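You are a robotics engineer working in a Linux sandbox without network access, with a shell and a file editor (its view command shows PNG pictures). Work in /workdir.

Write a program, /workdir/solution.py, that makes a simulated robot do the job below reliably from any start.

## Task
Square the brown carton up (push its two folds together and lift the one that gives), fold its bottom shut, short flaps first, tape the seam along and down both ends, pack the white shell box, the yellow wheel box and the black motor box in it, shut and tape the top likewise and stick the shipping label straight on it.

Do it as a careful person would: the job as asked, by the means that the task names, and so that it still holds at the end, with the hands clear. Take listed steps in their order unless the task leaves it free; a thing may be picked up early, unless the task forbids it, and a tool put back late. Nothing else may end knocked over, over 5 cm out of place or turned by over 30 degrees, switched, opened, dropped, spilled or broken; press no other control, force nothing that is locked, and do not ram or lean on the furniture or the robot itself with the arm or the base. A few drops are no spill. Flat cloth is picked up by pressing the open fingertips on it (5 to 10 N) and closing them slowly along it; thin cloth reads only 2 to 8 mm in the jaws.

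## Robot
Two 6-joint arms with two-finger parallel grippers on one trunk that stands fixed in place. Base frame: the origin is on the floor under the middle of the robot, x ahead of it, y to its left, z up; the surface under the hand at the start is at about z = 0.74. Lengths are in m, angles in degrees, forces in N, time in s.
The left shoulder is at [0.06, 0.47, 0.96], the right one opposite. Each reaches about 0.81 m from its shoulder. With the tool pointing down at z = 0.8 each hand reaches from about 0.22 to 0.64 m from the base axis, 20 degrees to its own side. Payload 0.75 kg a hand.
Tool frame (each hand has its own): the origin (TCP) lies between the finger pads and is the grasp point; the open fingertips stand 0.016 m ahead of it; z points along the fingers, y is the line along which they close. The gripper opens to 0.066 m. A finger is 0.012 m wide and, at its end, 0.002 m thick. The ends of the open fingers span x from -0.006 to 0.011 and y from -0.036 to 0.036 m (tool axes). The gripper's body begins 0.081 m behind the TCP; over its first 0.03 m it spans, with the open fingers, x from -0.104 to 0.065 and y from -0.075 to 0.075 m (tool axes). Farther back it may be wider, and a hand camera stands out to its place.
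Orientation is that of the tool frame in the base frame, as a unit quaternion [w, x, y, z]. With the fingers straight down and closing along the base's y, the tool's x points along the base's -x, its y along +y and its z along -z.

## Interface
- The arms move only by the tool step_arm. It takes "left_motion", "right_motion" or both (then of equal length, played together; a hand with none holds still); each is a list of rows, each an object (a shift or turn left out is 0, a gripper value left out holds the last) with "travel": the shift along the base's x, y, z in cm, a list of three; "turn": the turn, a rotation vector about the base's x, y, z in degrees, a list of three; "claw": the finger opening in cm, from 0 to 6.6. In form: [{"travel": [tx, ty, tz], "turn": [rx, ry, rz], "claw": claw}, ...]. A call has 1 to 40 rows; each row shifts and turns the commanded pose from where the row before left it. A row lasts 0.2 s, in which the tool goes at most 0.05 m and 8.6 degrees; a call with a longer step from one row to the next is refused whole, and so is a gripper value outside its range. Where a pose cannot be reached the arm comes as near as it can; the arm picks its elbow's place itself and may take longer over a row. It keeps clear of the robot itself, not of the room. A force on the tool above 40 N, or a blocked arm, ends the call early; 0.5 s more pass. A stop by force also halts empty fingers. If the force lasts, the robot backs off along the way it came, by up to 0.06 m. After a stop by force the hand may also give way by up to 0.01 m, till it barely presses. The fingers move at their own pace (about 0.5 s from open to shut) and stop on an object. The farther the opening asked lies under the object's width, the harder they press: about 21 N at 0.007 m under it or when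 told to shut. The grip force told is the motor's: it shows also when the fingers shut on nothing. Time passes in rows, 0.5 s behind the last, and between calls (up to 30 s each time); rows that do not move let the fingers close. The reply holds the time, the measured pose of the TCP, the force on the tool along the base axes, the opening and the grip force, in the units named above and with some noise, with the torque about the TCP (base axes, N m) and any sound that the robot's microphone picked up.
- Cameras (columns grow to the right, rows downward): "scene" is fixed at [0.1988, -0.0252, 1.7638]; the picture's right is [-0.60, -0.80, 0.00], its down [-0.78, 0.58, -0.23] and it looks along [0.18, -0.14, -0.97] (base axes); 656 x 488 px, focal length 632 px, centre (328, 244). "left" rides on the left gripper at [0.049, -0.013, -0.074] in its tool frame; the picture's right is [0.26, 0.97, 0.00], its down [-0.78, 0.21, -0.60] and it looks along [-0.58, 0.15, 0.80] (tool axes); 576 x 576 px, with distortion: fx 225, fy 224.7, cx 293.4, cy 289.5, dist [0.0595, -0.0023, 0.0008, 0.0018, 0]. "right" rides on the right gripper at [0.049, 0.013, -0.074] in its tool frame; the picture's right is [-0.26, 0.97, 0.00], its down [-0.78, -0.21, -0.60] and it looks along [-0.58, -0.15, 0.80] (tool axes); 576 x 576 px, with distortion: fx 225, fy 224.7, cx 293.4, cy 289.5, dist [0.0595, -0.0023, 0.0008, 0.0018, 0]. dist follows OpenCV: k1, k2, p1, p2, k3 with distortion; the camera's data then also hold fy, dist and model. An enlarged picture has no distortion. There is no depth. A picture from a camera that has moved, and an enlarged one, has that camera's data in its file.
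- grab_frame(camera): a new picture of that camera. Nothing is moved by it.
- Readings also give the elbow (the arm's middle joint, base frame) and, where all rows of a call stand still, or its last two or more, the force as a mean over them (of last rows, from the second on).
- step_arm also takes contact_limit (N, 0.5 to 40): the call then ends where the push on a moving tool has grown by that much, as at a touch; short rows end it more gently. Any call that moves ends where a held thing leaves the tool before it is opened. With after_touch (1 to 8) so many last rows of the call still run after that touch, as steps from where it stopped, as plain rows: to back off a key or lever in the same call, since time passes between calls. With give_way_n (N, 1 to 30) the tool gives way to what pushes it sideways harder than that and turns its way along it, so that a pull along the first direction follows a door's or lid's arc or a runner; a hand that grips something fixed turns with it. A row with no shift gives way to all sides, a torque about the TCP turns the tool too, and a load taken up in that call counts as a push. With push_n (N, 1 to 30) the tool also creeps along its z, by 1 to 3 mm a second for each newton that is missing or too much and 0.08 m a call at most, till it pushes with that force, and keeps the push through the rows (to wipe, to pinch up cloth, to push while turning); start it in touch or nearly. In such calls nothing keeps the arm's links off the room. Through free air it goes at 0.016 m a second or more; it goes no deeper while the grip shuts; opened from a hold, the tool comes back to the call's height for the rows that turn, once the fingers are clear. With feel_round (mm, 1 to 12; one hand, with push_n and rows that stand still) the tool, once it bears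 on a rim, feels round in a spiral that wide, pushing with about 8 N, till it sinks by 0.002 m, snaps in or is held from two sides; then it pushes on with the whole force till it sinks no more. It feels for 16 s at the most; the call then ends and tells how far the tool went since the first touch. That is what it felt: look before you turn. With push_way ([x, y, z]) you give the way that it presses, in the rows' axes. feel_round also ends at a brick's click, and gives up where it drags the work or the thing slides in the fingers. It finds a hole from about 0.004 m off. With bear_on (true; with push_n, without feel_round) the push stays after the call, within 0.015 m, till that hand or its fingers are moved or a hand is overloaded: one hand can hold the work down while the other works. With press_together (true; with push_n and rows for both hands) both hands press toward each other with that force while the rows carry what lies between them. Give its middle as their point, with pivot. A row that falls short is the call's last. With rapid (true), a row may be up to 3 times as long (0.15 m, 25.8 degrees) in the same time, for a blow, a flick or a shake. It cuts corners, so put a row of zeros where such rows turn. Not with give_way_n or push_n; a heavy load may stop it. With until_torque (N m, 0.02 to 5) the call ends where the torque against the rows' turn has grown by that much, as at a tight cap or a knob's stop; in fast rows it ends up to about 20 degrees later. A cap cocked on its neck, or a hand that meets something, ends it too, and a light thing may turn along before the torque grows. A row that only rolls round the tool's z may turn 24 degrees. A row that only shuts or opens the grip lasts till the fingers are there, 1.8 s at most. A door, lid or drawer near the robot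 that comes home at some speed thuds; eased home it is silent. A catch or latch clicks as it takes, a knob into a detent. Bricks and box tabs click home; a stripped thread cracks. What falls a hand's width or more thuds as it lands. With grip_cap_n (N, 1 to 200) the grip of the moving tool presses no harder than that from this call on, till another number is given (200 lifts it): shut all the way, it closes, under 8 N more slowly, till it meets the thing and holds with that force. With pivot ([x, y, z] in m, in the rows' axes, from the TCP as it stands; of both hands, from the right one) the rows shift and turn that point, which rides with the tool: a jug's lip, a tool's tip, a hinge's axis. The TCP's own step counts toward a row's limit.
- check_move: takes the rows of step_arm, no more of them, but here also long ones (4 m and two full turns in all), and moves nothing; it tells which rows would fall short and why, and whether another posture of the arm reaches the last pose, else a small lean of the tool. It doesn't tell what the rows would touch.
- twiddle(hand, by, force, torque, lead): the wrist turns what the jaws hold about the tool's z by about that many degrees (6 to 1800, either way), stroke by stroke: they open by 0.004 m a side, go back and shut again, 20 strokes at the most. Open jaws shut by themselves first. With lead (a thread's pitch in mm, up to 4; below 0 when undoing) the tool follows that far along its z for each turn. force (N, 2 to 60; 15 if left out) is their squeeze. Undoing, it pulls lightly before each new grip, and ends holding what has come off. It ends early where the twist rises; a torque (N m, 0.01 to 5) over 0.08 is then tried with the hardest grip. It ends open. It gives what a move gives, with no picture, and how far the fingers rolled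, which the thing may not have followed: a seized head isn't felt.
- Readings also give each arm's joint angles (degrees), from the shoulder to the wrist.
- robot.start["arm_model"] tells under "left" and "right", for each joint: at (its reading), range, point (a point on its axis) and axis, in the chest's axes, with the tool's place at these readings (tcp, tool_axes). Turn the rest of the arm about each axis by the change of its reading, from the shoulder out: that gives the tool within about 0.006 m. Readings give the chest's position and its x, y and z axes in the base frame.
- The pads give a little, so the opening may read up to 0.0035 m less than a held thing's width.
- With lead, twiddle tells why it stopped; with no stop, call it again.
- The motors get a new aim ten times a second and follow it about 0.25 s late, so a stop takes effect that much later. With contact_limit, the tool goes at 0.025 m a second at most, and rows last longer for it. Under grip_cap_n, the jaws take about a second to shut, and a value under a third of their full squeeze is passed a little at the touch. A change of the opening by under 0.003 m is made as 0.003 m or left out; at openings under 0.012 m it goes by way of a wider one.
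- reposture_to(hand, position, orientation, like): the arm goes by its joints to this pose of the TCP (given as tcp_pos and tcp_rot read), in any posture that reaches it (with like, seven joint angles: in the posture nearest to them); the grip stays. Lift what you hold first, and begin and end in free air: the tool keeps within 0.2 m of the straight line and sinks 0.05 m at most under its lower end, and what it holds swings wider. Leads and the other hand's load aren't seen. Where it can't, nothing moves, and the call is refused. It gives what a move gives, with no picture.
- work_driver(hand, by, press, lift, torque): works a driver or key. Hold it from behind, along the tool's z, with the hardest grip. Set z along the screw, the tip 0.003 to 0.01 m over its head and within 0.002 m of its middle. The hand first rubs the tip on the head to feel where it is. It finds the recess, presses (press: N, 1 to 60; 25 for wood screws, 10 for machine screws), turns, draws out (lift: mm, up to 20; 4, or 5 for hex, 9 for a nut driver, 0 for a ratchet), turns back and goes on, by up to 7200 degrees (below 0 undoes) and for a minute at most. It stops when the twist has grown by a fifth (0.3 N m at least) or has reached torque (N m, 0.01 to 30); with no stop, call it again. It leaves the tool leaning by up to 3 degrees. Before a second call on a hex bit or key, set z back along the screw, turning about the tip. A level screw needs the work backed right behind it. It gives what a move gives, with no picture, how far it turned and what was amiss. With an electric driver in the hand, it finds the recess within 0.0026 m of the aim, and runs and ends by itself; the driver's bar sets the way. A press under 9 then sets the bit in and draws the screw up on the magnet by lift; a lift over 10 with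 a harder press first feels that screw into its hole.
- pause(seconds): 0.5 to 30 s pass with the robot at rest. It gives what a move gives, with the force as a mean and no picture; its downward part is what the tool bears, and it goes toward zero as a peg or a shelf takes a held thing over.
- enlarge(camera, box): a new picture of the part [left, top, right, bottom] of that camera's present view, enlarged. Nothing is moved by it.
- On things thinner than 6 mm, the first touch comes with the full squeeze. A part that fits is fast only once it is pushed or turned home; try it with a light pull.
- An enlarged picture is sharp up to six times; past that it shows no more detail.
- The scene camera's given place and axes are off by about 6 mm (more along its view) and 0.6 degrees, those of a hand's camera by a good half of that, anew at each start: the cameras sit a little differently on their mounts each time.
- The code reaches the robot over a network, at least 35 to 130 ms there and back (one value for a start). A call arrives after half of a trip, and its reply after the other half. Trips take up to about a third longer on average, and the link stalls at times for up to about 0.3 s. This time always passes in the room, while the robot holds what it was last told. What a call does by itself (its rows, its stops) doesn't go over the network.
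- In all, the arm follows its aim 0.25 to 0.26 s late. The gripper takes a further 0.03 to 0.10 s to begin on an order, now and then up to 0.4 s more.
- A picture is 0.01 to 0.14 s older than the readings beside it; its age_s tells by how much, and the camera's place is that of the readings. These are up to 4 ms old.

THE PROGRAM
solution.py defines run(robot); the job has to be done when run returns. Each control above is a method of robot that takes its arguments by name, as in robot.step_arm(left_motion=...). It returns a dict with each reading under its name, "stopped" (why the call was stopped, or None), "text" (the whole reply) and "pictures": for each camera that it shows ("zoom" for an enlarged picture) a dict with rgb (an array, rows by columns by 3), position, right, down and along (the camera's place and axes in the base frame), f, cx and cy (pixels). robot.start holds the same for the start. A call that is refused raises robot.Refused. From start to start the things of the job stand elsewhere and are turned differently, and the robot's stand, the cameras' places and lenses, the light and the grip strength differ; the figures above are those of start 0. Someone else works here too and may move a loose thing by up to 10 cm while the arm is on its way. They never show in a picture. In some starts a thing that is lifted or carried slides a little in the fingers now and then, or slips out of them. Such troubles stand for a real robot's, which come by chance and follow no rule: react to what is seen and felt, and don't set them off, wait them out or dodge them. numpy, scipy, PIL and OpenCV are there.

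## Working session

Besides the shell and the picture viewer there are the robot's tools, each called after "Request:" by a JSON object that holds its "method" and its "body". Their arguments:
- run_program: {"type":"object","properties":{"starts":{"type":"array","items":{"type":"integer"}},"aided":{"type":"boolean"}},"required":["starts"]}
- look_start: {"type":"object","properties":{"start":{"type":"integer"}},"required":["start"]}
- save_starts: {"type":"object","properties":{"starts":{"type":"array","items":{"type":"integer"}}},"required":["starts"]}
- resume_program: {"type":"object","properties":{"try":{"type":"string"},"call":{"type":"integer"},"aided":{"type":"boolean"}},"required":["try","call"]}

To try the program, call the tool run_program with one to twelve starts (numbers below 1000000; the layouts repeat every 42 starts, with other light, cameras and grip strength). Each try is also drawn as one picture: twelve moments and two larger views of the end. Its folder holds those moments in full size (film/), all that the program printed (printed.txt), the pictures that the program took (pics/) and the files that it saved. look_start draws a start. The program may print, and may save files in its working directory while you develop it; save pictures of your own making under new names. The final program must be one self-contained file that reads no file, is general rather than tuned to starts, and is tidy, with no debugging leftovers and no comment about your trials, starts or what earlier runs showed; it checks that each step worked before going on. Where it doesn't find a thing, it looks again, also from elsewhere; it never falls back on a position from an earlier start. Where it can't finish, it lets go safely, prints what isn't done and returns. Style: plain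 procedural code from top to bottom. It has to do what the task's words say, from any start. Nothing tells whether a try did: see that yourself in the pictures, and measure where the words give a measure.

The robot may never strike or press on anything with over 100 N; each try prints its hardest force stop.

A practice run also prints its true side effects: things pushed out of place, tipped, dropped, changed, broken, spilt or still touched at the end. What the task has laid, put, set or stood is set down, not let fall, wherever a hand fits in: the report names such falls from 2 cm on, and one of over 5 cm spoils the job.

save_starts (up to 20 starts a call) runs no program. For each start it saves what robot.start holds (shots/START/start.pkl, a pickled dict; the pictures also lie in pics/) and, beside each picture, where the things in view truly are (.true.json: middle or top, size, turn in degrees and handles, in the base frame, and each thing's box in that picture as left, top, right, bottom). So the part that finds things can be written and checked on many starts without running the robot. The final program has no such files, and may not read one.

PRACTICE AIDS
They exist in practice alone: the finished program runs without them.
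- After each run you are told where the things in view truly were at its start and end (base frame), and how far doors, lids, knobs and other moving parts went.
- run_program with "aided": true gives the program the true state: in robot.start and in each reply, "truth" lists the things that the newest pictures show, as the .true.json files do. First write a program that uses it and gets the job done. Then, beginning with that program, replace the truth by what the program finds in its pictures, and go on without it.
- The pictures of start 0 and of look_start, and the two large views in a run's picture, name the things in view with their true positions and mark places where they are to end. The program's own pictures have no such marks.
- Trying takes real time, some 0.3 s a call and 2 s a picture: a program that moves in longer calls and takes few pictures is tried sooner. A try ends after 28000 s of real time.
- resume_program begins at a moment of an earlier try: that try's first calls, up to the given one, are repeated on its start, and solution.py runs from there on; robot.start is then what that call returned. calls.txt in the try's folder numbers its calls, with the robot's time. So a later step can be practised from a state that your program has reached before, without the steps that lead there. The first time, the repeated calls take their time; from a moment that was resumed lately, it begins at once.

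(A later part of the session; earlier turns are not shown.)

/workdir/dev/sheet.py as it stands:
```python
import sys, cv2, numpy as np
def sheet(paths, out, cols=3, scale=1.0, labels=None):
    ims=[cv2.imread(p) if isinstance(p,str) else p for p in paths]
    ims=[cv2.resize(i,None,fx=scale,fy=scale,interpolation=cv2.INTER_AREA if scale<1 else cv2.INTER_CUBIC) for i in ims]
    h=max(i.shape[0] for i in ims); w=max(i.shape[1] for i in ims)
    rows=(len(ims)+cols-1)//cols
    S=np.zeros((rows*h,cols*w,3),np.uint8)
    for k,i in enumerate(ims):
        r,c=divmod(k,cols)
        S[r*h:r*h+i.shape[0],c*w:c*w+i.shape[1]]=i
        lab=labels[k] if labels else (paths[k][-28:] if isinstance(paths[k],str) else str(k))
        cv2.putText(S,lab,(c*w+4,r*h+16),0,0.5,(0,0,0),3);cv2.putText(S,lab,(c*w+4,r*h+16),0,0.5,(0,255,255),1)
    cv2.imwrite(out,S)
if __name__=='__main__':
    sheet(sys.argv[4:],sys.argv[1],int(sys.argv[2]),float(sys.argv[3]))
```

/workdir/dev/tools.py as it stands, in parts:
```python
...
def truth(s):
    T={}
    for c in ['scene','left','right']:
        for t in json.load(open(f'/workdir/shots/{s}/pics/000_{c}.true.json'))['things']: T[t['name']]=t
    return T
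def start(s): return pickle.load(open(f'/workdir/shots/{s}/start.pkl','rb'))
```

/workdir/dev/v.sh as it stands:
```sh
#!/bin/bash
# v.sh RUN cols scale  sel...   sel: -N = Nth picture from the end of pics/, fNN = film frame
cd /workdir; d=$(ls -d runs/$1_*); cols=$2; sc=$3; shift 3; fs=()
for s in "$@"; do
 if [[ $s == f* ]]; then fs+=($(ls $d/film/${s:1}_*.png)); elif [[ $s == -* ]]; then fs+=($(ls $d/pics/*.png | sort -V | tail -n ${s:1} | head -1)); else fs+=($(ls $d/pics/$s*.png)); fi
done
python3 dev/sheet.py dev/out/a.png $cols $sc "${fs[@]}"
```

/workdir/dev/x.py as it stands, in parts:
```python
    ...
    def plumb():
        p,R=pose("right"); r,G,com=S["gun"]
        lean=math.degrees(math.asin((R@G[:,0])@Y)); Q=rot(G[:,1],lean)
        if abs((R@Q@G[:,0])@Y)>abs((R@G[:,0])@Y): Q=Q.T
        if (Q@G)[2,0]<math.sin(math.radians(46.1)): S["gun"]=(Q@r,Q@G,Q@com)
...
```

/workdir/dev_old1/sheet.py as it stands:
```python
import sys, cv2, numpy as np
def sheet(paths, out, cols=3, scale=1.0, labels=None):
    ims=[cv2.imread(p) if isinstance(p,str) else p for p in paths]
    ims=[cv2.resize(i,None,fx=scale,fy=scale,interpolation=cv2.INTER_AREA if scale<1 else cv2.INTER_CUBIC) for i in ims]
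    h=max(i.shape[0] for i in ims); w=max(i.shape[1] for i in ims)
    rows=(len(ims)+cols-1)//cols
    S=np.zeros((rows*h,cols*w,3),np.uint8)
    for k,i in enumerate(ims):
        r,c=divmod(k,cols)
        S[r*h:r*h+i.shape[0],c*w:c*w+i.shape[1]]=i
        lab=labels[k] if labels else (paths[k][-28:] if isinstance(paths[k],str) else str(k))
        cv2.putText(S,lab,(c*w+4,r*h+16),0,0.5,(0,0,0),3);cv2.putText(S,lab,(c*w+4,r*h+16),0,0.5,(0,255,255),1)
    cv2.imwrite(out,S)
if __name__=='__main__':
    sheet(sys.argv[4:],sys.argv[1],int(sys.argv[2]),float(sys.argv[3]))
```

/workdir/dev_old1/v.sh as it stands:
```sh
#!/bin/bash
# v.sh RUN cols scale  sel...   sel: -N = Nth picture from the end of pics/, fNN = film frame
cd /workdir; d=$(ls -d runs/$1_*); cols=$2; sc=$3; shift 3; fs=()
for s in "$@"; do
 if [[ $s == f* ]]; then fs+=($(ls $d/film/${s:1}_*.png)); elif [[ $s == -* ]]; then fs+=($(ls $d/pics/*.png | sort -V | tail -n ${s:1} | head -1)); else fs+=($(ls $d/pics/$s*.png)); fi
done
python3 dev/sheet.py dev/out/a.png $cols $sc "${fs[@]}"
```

```bash
cd /workdir; head -14 runs/061_start31/printed.txt; bash dev/v.sh 061 3 0.7 -3 -2 -1
```

```text
restored 060 call 194
l on      l e=[ 6 -7 38] F=[ 12 -11  19] r e=[ 5  0 12] F=[ 0 -5  3] | c=0.340,-0.165,0.866 y=-37 t=90 lw=90 lb=90 rb=90 fb=90 bb=90
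l on     roll [-92  -2  13] est [-97   0  12] phi -25 pry -1.8 piv 45.7 lean -0.9 steer -0.1 F [ 3 -4  3] m=0.385,-0.107 -37
-104,14  roll [-102   -3   13] est [-106    0   12] phi -32 pry -1.7 piv 45.3 lean -1.6 steer -0.3 F [ 5 -6 -2] m=0.385,-0.107 -37
-112,13  roll [-122    0    5] est [-121    0    6] phi -32 pry -0.1 piv 46.1 lean -0.6 steer -0.7 F [ 4 -7 -6] m=0.385,-0.106 -37
-119,8   roll [-124    0    3] est [-124    1    4] phi -38 pry -0.2 piv 45.8 lean -0.8 steer -0.3 F [ 6 -7 -6] m=0.385,-0.106 -37
-122,2   roll [-129    0   -3] est [-128    1   -3] phi -38 pry -0.1 piv 45.8 lean -0.8 steer -0.2 F [ 1  1 -3] m=0.385,-0.106 -37
-123,-8  roll [-127    2  -18] est [-120    3   -9] phi -57 pry 2.8 piv 45.6 lean -0.2 steer 0.5 F [-8  6 -4] m=0.385,-0.106 -37
-123,-8  roll [-126    1  -16] est [-117    3   -6] phi -57 pry 3.5 piv 45.6 lean -0.3 steer 0.7 F [ 2 -5 -5] m=0.385,-0.106 -37
  !! call 203 heard: rip
-123,-10 roll [-125   -1  -16] est [-116    2   -5] phi -57 pry 3.9 piv 45.2 lean -0.8 steer 0.9 F [-4  1 -2] m=0.385,-0.106 -37
-123,-25 roll [-127   -3  -33] est [-114    2  -18] phi -56 pry 5.7 piv 44.7 lean -1.2 steer 1.1 F [-4  0  0] m=0.385,-0.106 -37
-123,-45 roll [-126   -4  -54] est [-113    4  -37] phi -56 pry 5.7 piv 43.6 lean -2.0 steer 1.0 F [-5  0 -2] m=0.385,-0.106 -37
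## MARK down call 205 t=283.4
```

View /workdir/dev/out/a.png

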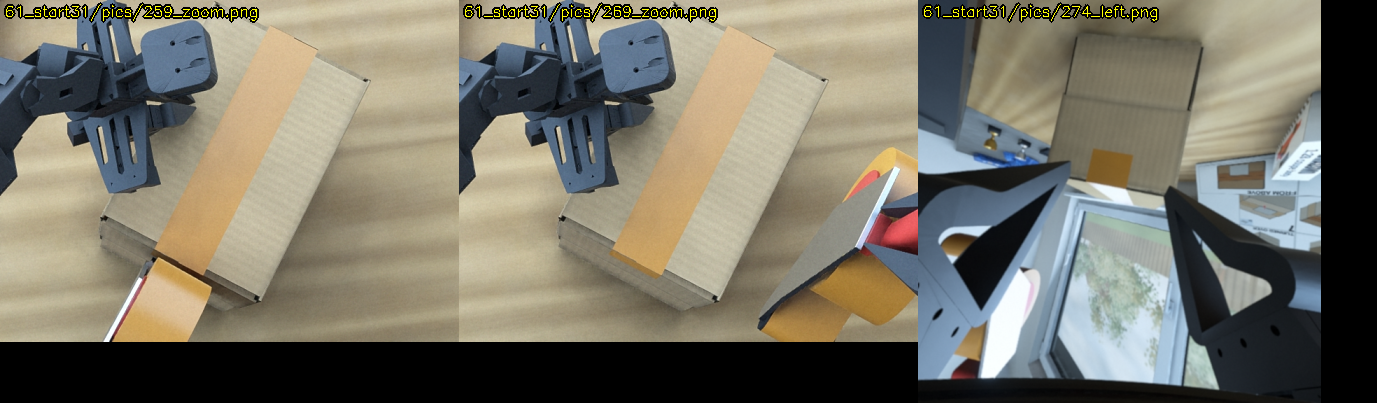

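```bash
cd /workdir
cp dev/x.py dev/x_tape.py; for r in 016 017 022 026 039; do echo "=== $r"; sed -n '/^def body\|^def run(robot)/,$p' runs/${r}_start31/solution.py | tail -32; done; cat dev/geo.py dev/dry.py
```

```text
=== 016
def run(robot):
    begin(robot)
    picture("scene"); show(); carton_state()
    for k in range(6):
        note(robot.pause(seconds=8)); show("wait"); carton_state()
    zoom_at("left",pose("left")[0],0.06); zoom_at("right",pose("right")[0]+[0,-0.02,-0.02],0.08)

=== 017
def run(robot):
    begin(robot)
    picture("scene"); show(); carton_state()
    c=T("brown carton"); a=rot(UP,c["yaw"])[:,0]; b=np.cross(UP,a)
    th0=T("brown carton left wall")["now"]
    p0,R0=pose("right"); pl,Rl=pose("left")
    print("a",a,"R0",R0[:,2],R0[:,1],"Rl",Rl[:,2])
    def fold(th): return 0.146*(a*math.cos(math.radians(th))+UP*math.sin(math.radians(th)))
    def back_off(th):
        p=S["aim"]["right"][0]
        shift("right",a*0.035+UP*0.03,speed=0.05); 
        note(robot.pause(seconds=1)); show("released",["right"]); carton_state()
        note(robot.pause(seconds=5)); carton_state()
    S["aim"]["right"]=(p0+[-0.006,0.0,-0.0]-np.array([0,0.019,0.017])*0,R0)
    S["aim"]["right"]=(p0-np.array([0.006,0.019,0.017]),R0)
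    for th in (45,55,65,75,85,95):
        go("right",p0+fold(th)-fold(th0)-a*0.004-UP*0.004,speed=0.05); show(str(th)); carton_state()
    picture("scene"); picture("right")
    back_off(95)
    picture("scene")

=== 022
            print("restored", best[3][14:17], "call", best[1])
        else:
            print("no saved aim")
    try:
        body()
    finally:
        r.snap()
        pickle.dump(LOG, open("aims.pkl", "wb"))
        print("## END call", r.n)

def wall(): return A_("left wall")
def body():
    picture("scene")
    c=T("brown carton"); a=rot(UP,c["yaw"])[:,0]; b=np.cross(UP,a)
    def R(t): return tool_axes(b*cd(t)-UP*sd(t),-(b*sd(t)+UP*cd(t)))
    go("right",[0.44,-0.06,1.02],R(92),speed=0.1)
    go("right",[0.44,-0.06,0.975],speed=0.05); show("down",["right"]); carton_state()
    grip("right",0.03); shift("right",[0,0,0.06]); go("right",[0.40,-0.26,1.10],DOWN); picture("scene"); carton_state(); mark("standing")
    for top in (125,145):
        c=T("brown carton"); a=rot(UP,c["yaw"])[:,0]; b=np.cross(UP,a); th=wall()
        def Rr(th): return tool_axes(-UP,-(a*sd(th)-b*cd(th)))
        pt={h:np.r_[P(h+" bottom flap")[:2],0.972] for h in HANDS}
        follow({h:[(pt[h]+0.07*UP,Rr(th))] for h in HANDS},claw={h:0.05 for h in HANDS})
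        follow({h:[(pt[h],Rr(th))] for h in HANDS},speed=0.1); settle(pt)
        follow({h:[S["aim"][h]]*4 for h in HANDS},claw={h:0.0 for h in HANDS}); show("grip"); carton_state()
        follow({h:[(S["aim"][h][0],Rr(top))] for h in HANDS},spin=30); w=wall(); show("bent"); print(S["last"]["left_torque"],S["last"]["right_torque"]); carton_state()
        follow({h:[(S["aim"][h][0],Rr(top-45))] for h in HANDS},spin=30)
        follow({h:[S["aim"][h]]*4 for h in HANDS},claw={h:0.05 for h in HANDS})
        follow({h:[(pt[h]+0.07*UP,S["aim"][h][1])] for h in HANDS})
        print("RESULT",top,w,wall()); mark("bent")
    picture("scene")

=== 026
        if t["name"].endswith(" wall") and "now" in t:
            th = 180 - t["now"] if "back" in t["name"] else t["now"]
    m = np.array(c["centre"]) + 0.0018 * b + 0.0715 * (a * cd(th) + b * sd(th))
    m[2] = 0.0
    return m, a, b, th

RESUME=64
SIDE={"left":-1,"right":1}
def overbend(top):
    m,a,b,th=tube()
    def Rr(h,th): return slant(bearing(-SIDE[h]*(a*sd(th)-b*cd(th))),20,90*SIDE[h])
    pt={h:m+SIDE[h]*0.108*a+0.974*UP for h in HANDS}
    follow({h:[(pt[h]+0.06*UP,Rr(h,th))] for h in HANDS},claw={h:0.06 for h in HANDS}); settle({h:pt[h]+0.06*UP for h in HANDS},0.003,1)
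    follow({h:[(pt[h]+bias(h),Rr(h,th))] for h in HANDS},speed=0.1); settle(pt,0.003,2)
    claws(left=0,right=0); show("grip"); carton_state()
    for k in (100,120,top):
        follow({h:[(S["aim"][h][0],Rr(h,k))] for h in HANDS},spin=30); print(k,tube()[3],S["last"]["left_torque"][2],S["last"]["right_torque"][2],opening("left"),opening("right"))
    w=tube()[3]; carton_state()
    follow({h:[(S["aim"][h][0],Rr(h,92))] for h in HANDS},spin=30)
    claws(left=0.05,right=0.05)
    follow({h:[(S["aim"][h][0]+0.075*UP,S["aim"][h][1])] for h in HANDS})
    print("RESULT",top,w,tube()[3]); mark("bent")
def body():
    picture("scene")
    c=T("brown carton"); a=rot(UP,-90)[:,0]; b=np.cross(UP,a)
    def R(t): return tool_axes(b*cd(t)-UP*sd(t),-(b*sd(t)+UP*cd(t)))
    go("right",[0.43,-0.09,1.02],R(92),speed=0.1)
    go("right",[0.43,-0.09,0.968],speed=0.05); carton_state()
    grip("right",0.04); shift("right",[0,0,0.08]); go("right",[0.38,-0.26,1.08],DOWN); picture("scene"); carton_state(); mark("standing")
    overbend(140)
    picture("scene")

=== 039
FLAPS_SHOWN=["left wall","left bottom flap","right bottom flap","front bottom flap","back bottom flap"]

RESUME=83
def body():
    picture("scene")
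    m,a,b,th=tube()
    sync("left",np.array([0.33,0.16,1.07]),slant(-50,40)); sync("right",np.array([0.31,-0.28,1.07]),DOWN)
    R=leaning(-b,0,a); p=m-0.0735*b+0.98*UP
    swing({"right":(p+0.05*UP,R,0.04)}); go("right",p); grip("right",0.0)
    M=np.array([0.38,-0.10,0]); X=heading(-42); Y=np.cross(UP,X)
    shift("right",[0,0,0.012]); go("right",M-0.0735*Y+0.992*UP,leaning(-Y,0,X),spin=25,speed=0.08); shift("right",[0,0,-0.014]); grip("right",0.04)
    go("right",M-0.09*Y+1.07*UP); picture("scene"); st("turned"); mark("turned")
    m,X,Y,th=tube(); rim=m+0.917*UP
    out={"left":-X,"right":X}; R={"left":leaning(-X,28,Y),"right":leaning(X,28,-Y)}
    def short(h,angs): return flap_way(rim+0.108*out[h]+(-0.01*Y if h=="left" else 0.01*Y),out[h],R[h],0.04,angs)
    swing({h:lifted(short(h,[-12])[0],0.05*UP) for h in HANDS}); st("above")
    follow({h:short(h,(-12,0,15,30,45,60,75,90,100)) for h in HANDS},speed=0.08); st("shorts")
    follow({h:[lifted(w,0.004*UP) for w in short(h,(80,60,45))]+[lifted(short(h,[45])[0],0.05*UP+0.02*out[h])] for h in HANDS}); st("off"); mark("creased")
    r=0.04
    RR=slant(bearing(-X),42)
    def both(beta,gap=0.0):
        e,hh=r*sd(beta)-gap*cd(beta),r*cd(beta)+0.002+gap*sd(beta)
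        e2,h2=0.05*sd(beta)-gap*cd(beta),0.05*cd(beta)+0.002+gap*sd(beta)
        return straddle(rim,X,Y,e,0.04,25,0.066,hh),(rim+(0.108-e2)*X-0.015*Y+h2*UP-0.016*RR[:,2],RR,0.012)
    l,rr=both(50,0.075)
    swing({"left":lifted(l,0.03*UP),"right":lifted(rr,0.0*UP)}); follow({"left":[l],"right":[rr]}); st("ready")
    W=[both(50,0.01)]+[both(bb) for bb in (60,75,90)]+[both(90,-0.006)]
    follow({"left":[w[0] for w in W],"right":[w[1] for w in W]},speed=0.08); st("pressed"); picture("scene"); picture("right")
    for psi,w,ins in ((50,.066,.04),(68,.06,.042),(78,.05,.046),(80,.042,.05)):
        follow({"left":[straddle(rim,X,Y,r,ins,psi,w,-0.004)]},speed=0.05,spin=25); st("roll %d"%psi)
    picture("scene"); picture("right"); mark("flap1")

# offline geometry: hand point cloud, boxes, clearances
import sys; sys.path.insert(0,'/workdir/dev')
for _f in ("core","kin","close"): exec(open('/workdir/dev/%s.py'%_f).read())
np.set_printoptions(precision=3, suppress=True, linewidth=200)
def sd(x): return math.sin(math.radians(x))
def cd(x): return math.cos(math.radians(x))
def boxpts(lo,hi,step=0.005):
    ax=[np.linspace(l,h,max(2,int((h-l)/step)+1)) for l,h in zip(lo,hi)]
    G=np.stack(np.meshgrid(*ax,indexing='ij'),-1).reshape(-1,3)
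    return G[np.any((G==np.array(lo))|(G==np.array(hi)),1)]
def hand_parts(hand,width):
    parts={}
    for s,n in((1,'f+'),(-1,'f-')):
        tip=[];body=[]
        for b in np.arange(0,0.0881,0.004):
            k=min(b/0.06,1); hw=0.006+0.021*k; yo=width/2+0.002+0.022*k; yi=width/2+(0 if b<0.028 else min(0.012,(b-0.028)*0.35))
            for x in np.linspace(-hw,hw,7):
                for y in (yi,(yi+yo)/2,yo): (tip if b<0.013 else body).append([x+0.002*(1-k),s*y,0.016-b])
        parts['t'+n[1]]=np.array(tip); parts[n]=np.array(body)
    parts['rail']=boxpts([-.018,-.077,-.097],[.018,.077,-.072])
    cy=0.013 if hand=='right' else -0.013
    parts['cam']=boxpts([.046,cy-.013,-.088],[.072,cy+.013,-.064])
    parts['mount']=np.vstack([boxpts([-.105,-.023,-.15],[-.06,.023,-.102]),boxpts([-.06,-.02,-.15],[-.03,.02,-.125])])
    parts['body']=boxpts([-.035,-.04,-.22],[.03,.04,-.097],0.008)
    return parts
def sdist(P,box):
    c,A,h=box; d=np.abs((P-c)@A)-h
    return np.linalg.norm(np.maximum(d,0),axis=1)+np.minimum(d.max(1),0)
def carton_boxes(C,X,ang,height=0.101):
    """ang: dict flap -> angle; flaps 'n','f' (short at -X,+X), 'l','r' (long at +Y,-Y)"""
    Y=np.cross(UP,X); B={}
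    for n,o,t,dist,half,L in(('n',-X,Y,.108,.068,.069),('f',X,Y,.108,.068,.069),('l',Y,X,.072,.108,.076),('r',-Y,X,.072,.108,.076)):
        B['W'+n]=(C+o*dist-UP*height/2,np.column_stack([t,o,UP]),np.array([half+.003,.00175,height/2]))
        a=ang.get(n,0); d=UP*cd(a)-o*sd(a)
        B['F'+n]=(C+o*dist+d*L/2,np.column_stack([t,np.cross(d,t),d]),np.array([half,.00175,L/2]))
    B['table']=(np.array([.5,0,.64]),np.eye(3),np.array([1,1,.1]))
    B['plat']=(np.array([-.02,0,.80]),np.eye(3),np.array([.2,.6,.03]))
    return B
def clear(hand,p,R,width,B,lim=0.012):
    out=[]
    for n,Pts in hand_parts(hand,width).items():
        W=p+Pts@R.T
        for bn,b in B.items():
            d=sdist(W,b).min()
            if d<lim: out.append("%s/%s=%.0f"%(n,bn,d*1000))
    return " ".join(out)
def J(hand,p,R,flip=False):
    q=solve_arm(hand,np.asarray(p,float),R,flip)
    span=np.linalg.norm(np.asarray(p)-HAND_LENGTH*R[:,2]-SHOULDER[hand])
    if q is None: return "none %.3f"%span
    ok=np.all(q>RANGES[:,0]+3) and np.all(q<RANGES[:,1]-3) and abs(q[4])>15 and span<0.592
    return "%s %.3f%s"%(np.round(q).astype(int),span,"" if ok else " XXX")
def hands_gap(a,wa,b,wb):
    from scipy.spatial import cKDTree
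    A=np.vstack(list(hand_parts('left',wa).values()))@a[1].T+a[0]; Bp=np.vstack(list(hand_parts('right',wb).values()))@b[1].T+b[0]
    return cKDTree(A).query(Bp)[0].min()
# dry run of dev/x.py: checks the reach of every waypoint.   usage: dry.py cx cy bearing
import sys
src=open('/workdir/solution.py').read()
exec(src)
cx,cy,brg=[float(v) for v in sys.argv[1:4]]
def follow(ways,speed=0,spin=0,claw=None,**o):
    import inspect
    ln=[f.lineno for f in inspect.stack() if f.function=="body" or f.function.startswith("x_")]
    for h,W in ways.items():
        at=S["aim"][h]; bad=None; q0=solve_arm(h,*at,flipped(h))
        for w in W:
            for s in (.25,.5,.75,1):
                p,R=between(at,(np.asarray(w[0],float),w[1]),s); q=solve_arm(h,p,R,flipped(h))
                span=np.linalg.norm(p-HAND_LENGTH*R[:,2]-SHOULDER[h])
                if q is None or span>0.592: bad="span %.3f"%span
                elif np.any(q<RANGES[:,0]+3) or np.any(q>RANGES[:,1]-3) or abs(q[4])<12 or (q0 is not None and np.abs(q-q0).max()>100): bad="q %s"%q.round()
                q0=q
            at=(np.asarray(w[0],float),w[1])
        S["aim"][h]=at
        if bad: print("line",ln[0]-src[:src.index("RESUME=")].count("\n"),h,bad)
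def flipped(h): return S.get('flip',{}).get(h,False)
def nop(*a,**k): pass
def lead(w,**o): follow(w)
S["robot"]=type("R",(),{"pause":nop})()
settle=st=mark=picture=grip=claws=show=carton_state=zoom_at=nop
def reposture(h,p,R,flip=False):
    S.setdefault('flip',{})[h]=flip; S['aim'][h]=(np.array(p),R); print('reposture',h,solve_arm(h,np.array(p),R,flip).round())
gs=gl=joints=nop
def gun_lying(): return np.array([0.298,-0.428,0.769]),heading(7)
def sync(h,p,R): S["aim"][h]=(np.array(p),R)
def tube():
    X=heading(brg); return np.array([cx,cy,0]),X,np.cross(UP,X),90
S.update(aim={"left":(np.array([.33,.16,1.07]),slant(-50,40)),"right":(np.array([.33,-.26,1.07]),DOWN)},trim={h:np.zeros(3) for h in HANDS})
body()
```

```bash
cd /workdir; cat dev/tools.py; cat > dev/t.py <<'EOF'
import sys; sys.path.insert(0,'dev')
from tools import *
import json
seen={}
for s in range(42):
    t=truth(s); g=t.get("red tape gun"); c=t.get("brown carton")
    def f(n):
        x=t.get(n); return "%5.2f %5.2f %4.0f"%(x["centre"][0],x["centre"][1],x["yaw"]) if x else " "*16
    a=np.array([np.cos(np.radians(c["yaw"])),np.sin(np.radians(c["yaw"])),0]); m=np.array(c["centre"])+0.075*a
    print("%2d"%s,"gun",f("red tape gun")[:11],"| flat %5.2f %5.2f %4.0f"%(m[0],m[1],c["yaw"]),"| W",f("white shell box"),"| Y",f("yellow wheel box"),"| B",f("black motor box"),"| F",f("label feeder"))
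EOF
python3 dev/t.py
```

```text
import sys, json, glob, pickle, os
sys.path.insert(0,'/workdir/dev')
from core import *
from sheet import sheet
np.set_printoptions(precision=4, suppress=True, linewidth=200)
def load(path):
    d=json.load(open(path.replace('.png','.json')))
    pic={k:(np.array(v) if isinstance(v,list) else v) for k,v in d.items()}
    pic['rgb']=cv2.imread(path)[...,::-1].copy()
    return pic
def ortho(pic,x0,x1,y0,y1,z,res=0.001,grid=0.0):
    # up = +x, left = +y
    xs=np.arange(x1,x0,-res); ys=np.arange(y1,y0,-res)
    P=np.stack(np.broadcast_arrays(xs[:,None],ys[None,:],z),-1)
    uv=project(pic,P).astype(np.float32)
    im=cv2.remap(np.ascontiguousarray(pic['rgb'][...,::-1]),uv[...,0]-0.5,uv[...,1]-0.5,cv2.INTER_LINEAR)
    if grid:
        o=im.copy()
        for x in np.arange(np.ceil(x0/grid)*grid,x1,grid):
            r=int(round((x1-x)/res)); cv2.line(o,(0,r),(im.shape[1],r),(255,0,0),1); cv2.putText(im,'%.2f'%x,(2,r-2),0,0.35,(0,0,0),1);cv2.putText(o,'%.2f'%x,(2,r-2),0,0.35,(0,0,0),1)
        for y in np.arange(np.ceil(y0/grid)*grid,y1,grid):
            c=int(round((y1-y)/res)); cv2.line(o,(c,0),(c,im.shape[0]),(255,0,0),1); cv2.putText(im,'%.2f'%y,(c+2,10),0,0.35,(0,0,0),1);cv2.putText(o,'%.2f'%y,(c+2,10),0,0.35,(0,0,0),1)
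        im=cv2.addWeighted(im,0.7,o,0.3,0)
    return im
def truth(s):
    T={}
    for c in ['scene','left','right']:
        for t in json.load(open(f'/workdir/shots/{s}/pics/000_{c}.true.json'))['things']: T[t['name']]=t
    return T
def start(s): return pickle.load(open(f'/workdir/shots/{s}/start.pkl','rb'))
 0 gun  0.39 -0.55 | flat  0.39 -0.26  -67 | W  0.28  0.02 -160 | Y  0.32  0.12    4 | B  0.33  0.19  -32 | F  0.50  0.14  -82
 1 gun             | flat  0.42 -0.22  -91 | W  0.48  0.03   -6 | Y  0.30  0.15  -90 | B  0.42  0.27  -38 | F  0.57  0.18  -86
 2 gun  0.44 -0.60 | flat  0.35 -0.30  -95 | W  0.46 -0.05 -176 | Y  0.32 -0.01 -122 | B  0.43  0.10  174 | F  0.57  0.12  -91
 3 gun             | flat  0.36 -0.19  -95 | W  0.29  0.13  -87 | Y  0.39  0.13  -79 | B  0.41  0.28   31 | F  0.52  0.16  -92
 4 gun             | flat  0.43 -0.16  -98 | W  0.43  0.10   12 | Y  0.38  0.21    3 | B  0.36  0.28  162 | F  0.58  0.23  -90
 5 gun             | flat  0.48 -0.14  -71 | W  0.39  0.13  -28 | Y  0.48  0.25  143 | B  0.36  0.29  179 | F  0.62  0.21  -89
 6 gun             | flat  0.40 -0.14  -90 | W  0.40  0.14    0 | Y  0.42  0.26 -145 | B  0.31  0.23   74 | F  0.56  0.26  -86
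 7 gun             | flat  0.32 -0.20  -86 | W  0.34  0.07    6 | Y  0.30  0.18  -28 | B  0.48  0.03  -54 | F  0.50  0.20 -102
 8 gun             | flat  0.28 -0.09  -86 | W  0.38  0.16  -15 | Y  0.39  0.28   78 | B  0.26  0.28  158 | F  0.52  0.30  -81
 9 gun             | flat  0.46 -0.16  -95 | W  0.41  0.11   -3 | Y  0.28  0.27 -107 | B  0.42  0.25   49 | F  0.57  0.21  -96
10 gun             | flat  0.42 -0.32  -75 | W  0.40 -0.02  140 | Y  0.41  0.12  -44 | B  0.54 -0.06  160 | F                 
11 gun             | flat  0.43 -0.18  -90 | W  0.38  0.06  167 | Y  0.35  0.15   -4 | B  0.35  0.26   74 | F  0.55  0.20  -90
12 gun  0.44 -0.50 | flat  0.40 -0.20  -73 | W  0.36  0.04    0 | Y  0.40  0.18   62 | B  0.26  0.24 -179 | F  0.54  0.13 -101
13 gun  0.44 -0.50 | flat  0.35 -0.22  -73 | W  0.34  0.07   -8 | Y  0.33  0.21   46 | B  0.44  0.28  114 | F  0.57  0.09 -102
14 gun             | flat  0.43 -0.18  -58 | W  0.39  0.09 -177 | Y  0.31  0.21  171 | B  0.26  0.08   85 | F  0.56  0.18  -80
15 gun  0.39 -0.55 | flat  0.30 -0.27  -81 | W  0.44 -0.01  -23 | Y  0.26  0.02 -168 | B  0.28  0.17  -52 | F  0.49  0.16  -82
16 gun  0.44 -0.60 | flat  0.38 -0.32  -65 | W  0.48 -0.04  -12 | Y  0.31  0.05   -8 | B  0.38  0.13  121 | F  0.51  0.10  -89
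17 gun             | flat  0.38 -0.14  -90 | W  0.43  0.10  179 | Y  0.31  0.17  163 | B  0.28  0.34 -175 | F  0.50  0.24  -90
18 gun  0.39 -0.55 | flat  0.41 -0.28  -68 | W  0.47 -0.00    0 | Y  0.31  0.07   26 | B  0.28  0.19  110 | F  0.47  0.15  -78
19 gun             | flat  0.41 -0.28  -97 | W  0.41 -0.02   -8 | Y  0.26 -0.03   23 | B  0.33  0.10 -133 | F  0.51  0.11  -83
20 gun  0.44 -0.45 | flat  0.47 -0.15  -90 | W  0.36  0.33    2 | Y  0.45  0.12    3 | B  0.57  0.14   54 | F                 
21 gun             | flat  0.43 -0.16  -78 | W  0.46  0.12 -174 | Y  0.38  0.25 -106 | B  0.23  0.21   52 | F  0.50  0.24  -95Traceback (most recent call last):
  File "/workdir/dev/t.py", line 9, in <module>
    a=np.array([np.cos(np.radians(c["yaw"])),np.sin(np.radians(c["yaw"])),0]); m=np.array(c["centre"])+0.075*a
                                  ~^^^^^^^
TypeError: 'NoneType' object is not subscriptable
```

```bash
cd /workdir; python3 dev/sheet.py dev/out/a.png 3 0.85 shots/2/pics/000_scene.png shots/8/pics/000_scene.png shots/0/pics/000_scene.png shots/19/pics/000_scene.png shots/20/pics/000_scene.png shots/16/pics/000_scene.png
```

```text
(no output)
```

View /workdir/dev/out/a.png

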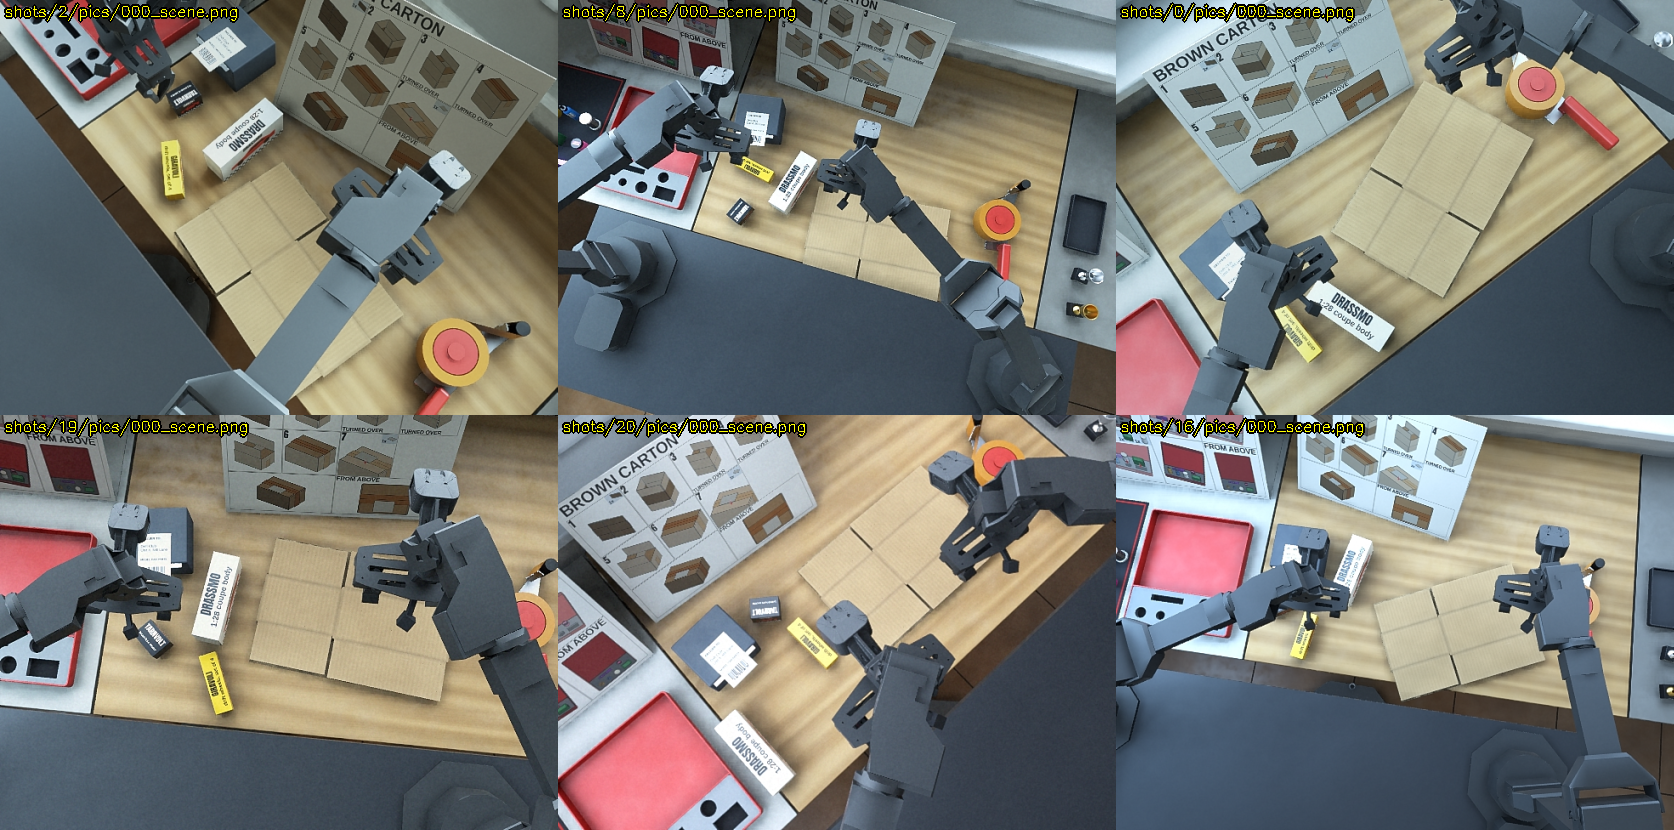

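```bash
cd /workdir; sed -n '/^def body/,$p' runs/052_start31/solution.py; cat dev/calt.py; cat dev/sheet.py; python3 - <<'EOF'
import sys; sys.path.insert(0,'/workdir/dev')
from tools import *
for s in range(0,42):
    st=start(s); print(s,np.round(st["left_tcp_pos"],2),np.round(st["right_tcp_pos"],2),end=" | " if s%3<2 else "\n")
EOF
```

```text
def body():
    log=[]
    for x,y,z,a,t,r in [(0.33,-0.20,1.05,30,10,0),(0.30,-0.16,1.15,5,40,-35),(0.40,-0.15,1.0,30,35,40),(0.44,-0.30,0.98,70,50,10),(0.30,-0.36,1.02,20,30,-60),(0.40,-0.2,1.05,100,10,60),(0.47,-0.2,1.2,40,45,0),(0.25,-0.25,0.98,-10,20,-30),(0.28,-0.5,1.12,0,10,0)]:
        goals={"right":(np.array([x,y,z]),slant(a,t,r)),"left":(np.array([x,-y,z]),slant(-a,t,-r))}
        follow({h:swing_way(h,S["aim"][h],g) for h,g in goals.items()},speed=0.22,spin=40)
        for h in HANDS: log.append(dict(hand=h,pic=picture(h),pose=pose(h),q=joints(h),truth=S["truth"]))
    log.append(dict(hand="scene",pic=picture("scene"),truth=S["truth"]))
    log.append(dict(hand="scene",pic=zoom_at("scene",[0.45,0,0.78],0.5),truth=S["truth"]))
    pickle.dump(log,open("cal.pkl","wb"))

exec(open('/workdir/dev/logs.py').read()); exec(open('/workdir/dev/cal.py').read())
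import pickle,time
np.set_printoptions(precision=2, suppress=True, linewidth=200)
def mkviews(s,run='052'):
    log=pickle.load(open('/workdir/runs/%s_start%d/cal.pkl'%(run,s),'rb')); views=[]
    for r in log:
        pic={k:(np.array(v) if isinstance(v,list) else v) for k,v in r['pic'].items()}; h=r['hand']; v=dict(camera=h,pic=pic)
        if h!='scene':
            v['joints']=solve_arm(h,*r['pose']); x,y,z,w=Rotation.from_matrix(r['pose'][1]).as_quat()
            S['last']={h+'_tcp_pos':r['pose'][0],h+'_tcp_rot':[w,x,y,z],h+'_opening':0.066}
        v['mask']=free_of(pic,finger_outlines(h) if h!='scene' else [])
        v['rays'],v['looks']=landmarks(pic,v['mask']); views.append(v)
    return views
if __name__=="__main__":
  for s in (31,20,2):
    t=time.time(); views=mkviews(s); t1=time.time(); e,d=fit_errors(views)
    f,g,gap,own=S['dbg']; ok=np.abs(gap)<0.3
    print(s,"t %.1f %.1f"%(t1-t,time.time()-t1),len(gap),ok.sum(),"rms %.3f"%gap[ok].std(),"inl/view",np.bincount(np.r_[f[ok],g[ok]]))
    sc=np.r_[[1000]*3,[1]*9]
    for k in e: print("  ",k,e[k]*sc[:len(e[k])],"+-",d[k]*sc[:len(e[k])])
    print("   own",own.std(0)*sc[:6])
  im=views[3]['pic']['rgb'][...,::-1].copy(); im[views[3]['mask']==0,2]=160; im2=views[2]['pic']['rgb'][...,::-1].copy(); im2[views[2]['mask']==0,2]=160; cv2.imwrite('/workdir/dev/out/a.png',np.hstack([im,im2]))
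import sys, cv2, numpy as np
def sheet(paths, out, cols=3, scale=1.0, labels=None):
    ims=[cv2.imread(p) if isinstance(p,str) else p for p in paths]
    ims=[cv2.resize(i,None,fx=scale,fy=scale,interpolation=cv2.INTER_AREA if scale<1 else cv2.INTER_CUBIC) for i in ims]
    h=max(i.shape[0] for i in ims); w=max(i.shape[1] for i in ims)
    rows=(len(ims)+cols-1)//cols
    S=np.zeros((rows*h,cols*w,3),np.uint8)
    for k,i in enumerate(ims):
        r,c=divmod(k,cols)
        S[r*h:r*h+i.shape[0],c*w:c*w+i.shape[1]]=i
        lab=labels[k] if labels else (paths[k][-28:] if isinstance(paths[k],str) else str(k))
        cv2.putText(S,lab,(c*w+4,r*h+16),0,0.5,(0,0,0),3);cv2.putText(S,lab,(c*w+4,r*h+16),0,0.5,(0,255,255),1)
    cv2.imwrite(out,S)
if __name__=='__main__':
    sheet(sys.argv[4:],sys.argv[1],int(sys.argv[2]),float(sys.argv[3]))
0 [0.35 0.05 0.97] [ 0.44 -0.34  1.05] | 1 [0.27 0.09 1.07] [ 0.33 -0.12  0.99] | 2 [0.35 0.02 1.01] [ 0.43 -0.38  1.  ]
3 [0.27 0.11 1.07] [ 0.33 -0.13  1.03] | 4 [0.31 0.17 1.06] [ 0.28 -0.08  1.07] | 5 [0.36 0.21 1.02] [ 0.34 -0.08  0.97]
6 [0.36 0.21 1.06] [ 0.35 -0.07  0.96] | 7 [0.33 0.12 0.99] [ 0.31 -0.16  1.09] | 8 [0.33 0.26 1.07] [ 0.35 -0.    0.96]
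9 [0.36 0.22 1.04] [ 0.28 -0.07  1.05] | 10 [0.35 0.05 1.01] [ 0.36 -0.28  1.03] | 11 [0.33 0.14 1.05] [ 0.33 -0.13  1.04]
12 [0.27 0.1  1.09] [ 0.37 -0.2   1.02] | 13 [0.34 0.09 1.01] [ 0.36 -0.21  1.05] | 14 [0.26 0.12 1.07] [ 0.26 -0.12  1.09]
15 [0.28 0.07 1.09] [ 0.35 -0.22  1.06] | 16 [0.35 0.   0.96] [ 0.39 -0.41  1.01] | 17 [0.37 0.2  1.04] [ 0.34 -0.09  1.02]
18 [0.35 0.06 1.01] [ 0.44 -0.34  0.99] | 19 [0.35 0.07 0.96] [ 0.37 -0.3   1.09] | 20 [0.26 0.13 1.09] [ 0.33 -0.12  1.04]
21 [0.32 0.16 1.08] [ 0.34 -0.09  1.04] | 22 [0.33 0.13 1.  ] [ 0.33 -0.13  1.01] | 23 [0.33 0.13 1.02] [ 0.32 -0.14  1.05]
24 [0.34 0.11 1.04] [ 0.36 -0.21  1.01] | 25 [0.36 0.21 1.  ] [ 0.35 -0.07  0.96] | 26 [0.36 0.22 1.06] [ 0.34 -0.11  1.04]
27 [0.42 0.3  0.99] [ 0.33 -0.12  1.01] | 28 [0.35 0.23 1.05] [ 0.34 -0.1   0.99] | 29 [0.34 0.1  1.  ] [ 0.41 -0.22  1.  ]
30 [0.32 0.14 1.03] [ 0.32 -0.15  1.07] | 31 [0.39 0.31 1.04] [ 0.35 -0.06  0.96] | 32 [0.31 0.17 1.09] [ 0.34 -0.1   1.03]
33 [0.29 0.02 1.05] [ 0.4  -0.31  1.08] | 34 [0.31 0.16 1.09] [ 0.35 -0.06  0.99] | 35 [0.33 0.12 1.02] [ 0.35 -0.23  1.07]
36 [0.32 0.16 1.04] [ 0.27 -0.11  1.06] | 37 [0.27 0.1  1.07] [ 0.39 -0.16  0.97] | 38 [0.29 0.04 1.06] [ 0.42 -0.23  0.99]
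39 [0.32 0.16 1.05] [ 0.37 -0.19  0.99] | 40 [0.34 0.24 1.09] [ 0.34 -0.1   1.05] | 41 [0.47 0.36 0.99] [ 0.35 -0.06  0.96]
```

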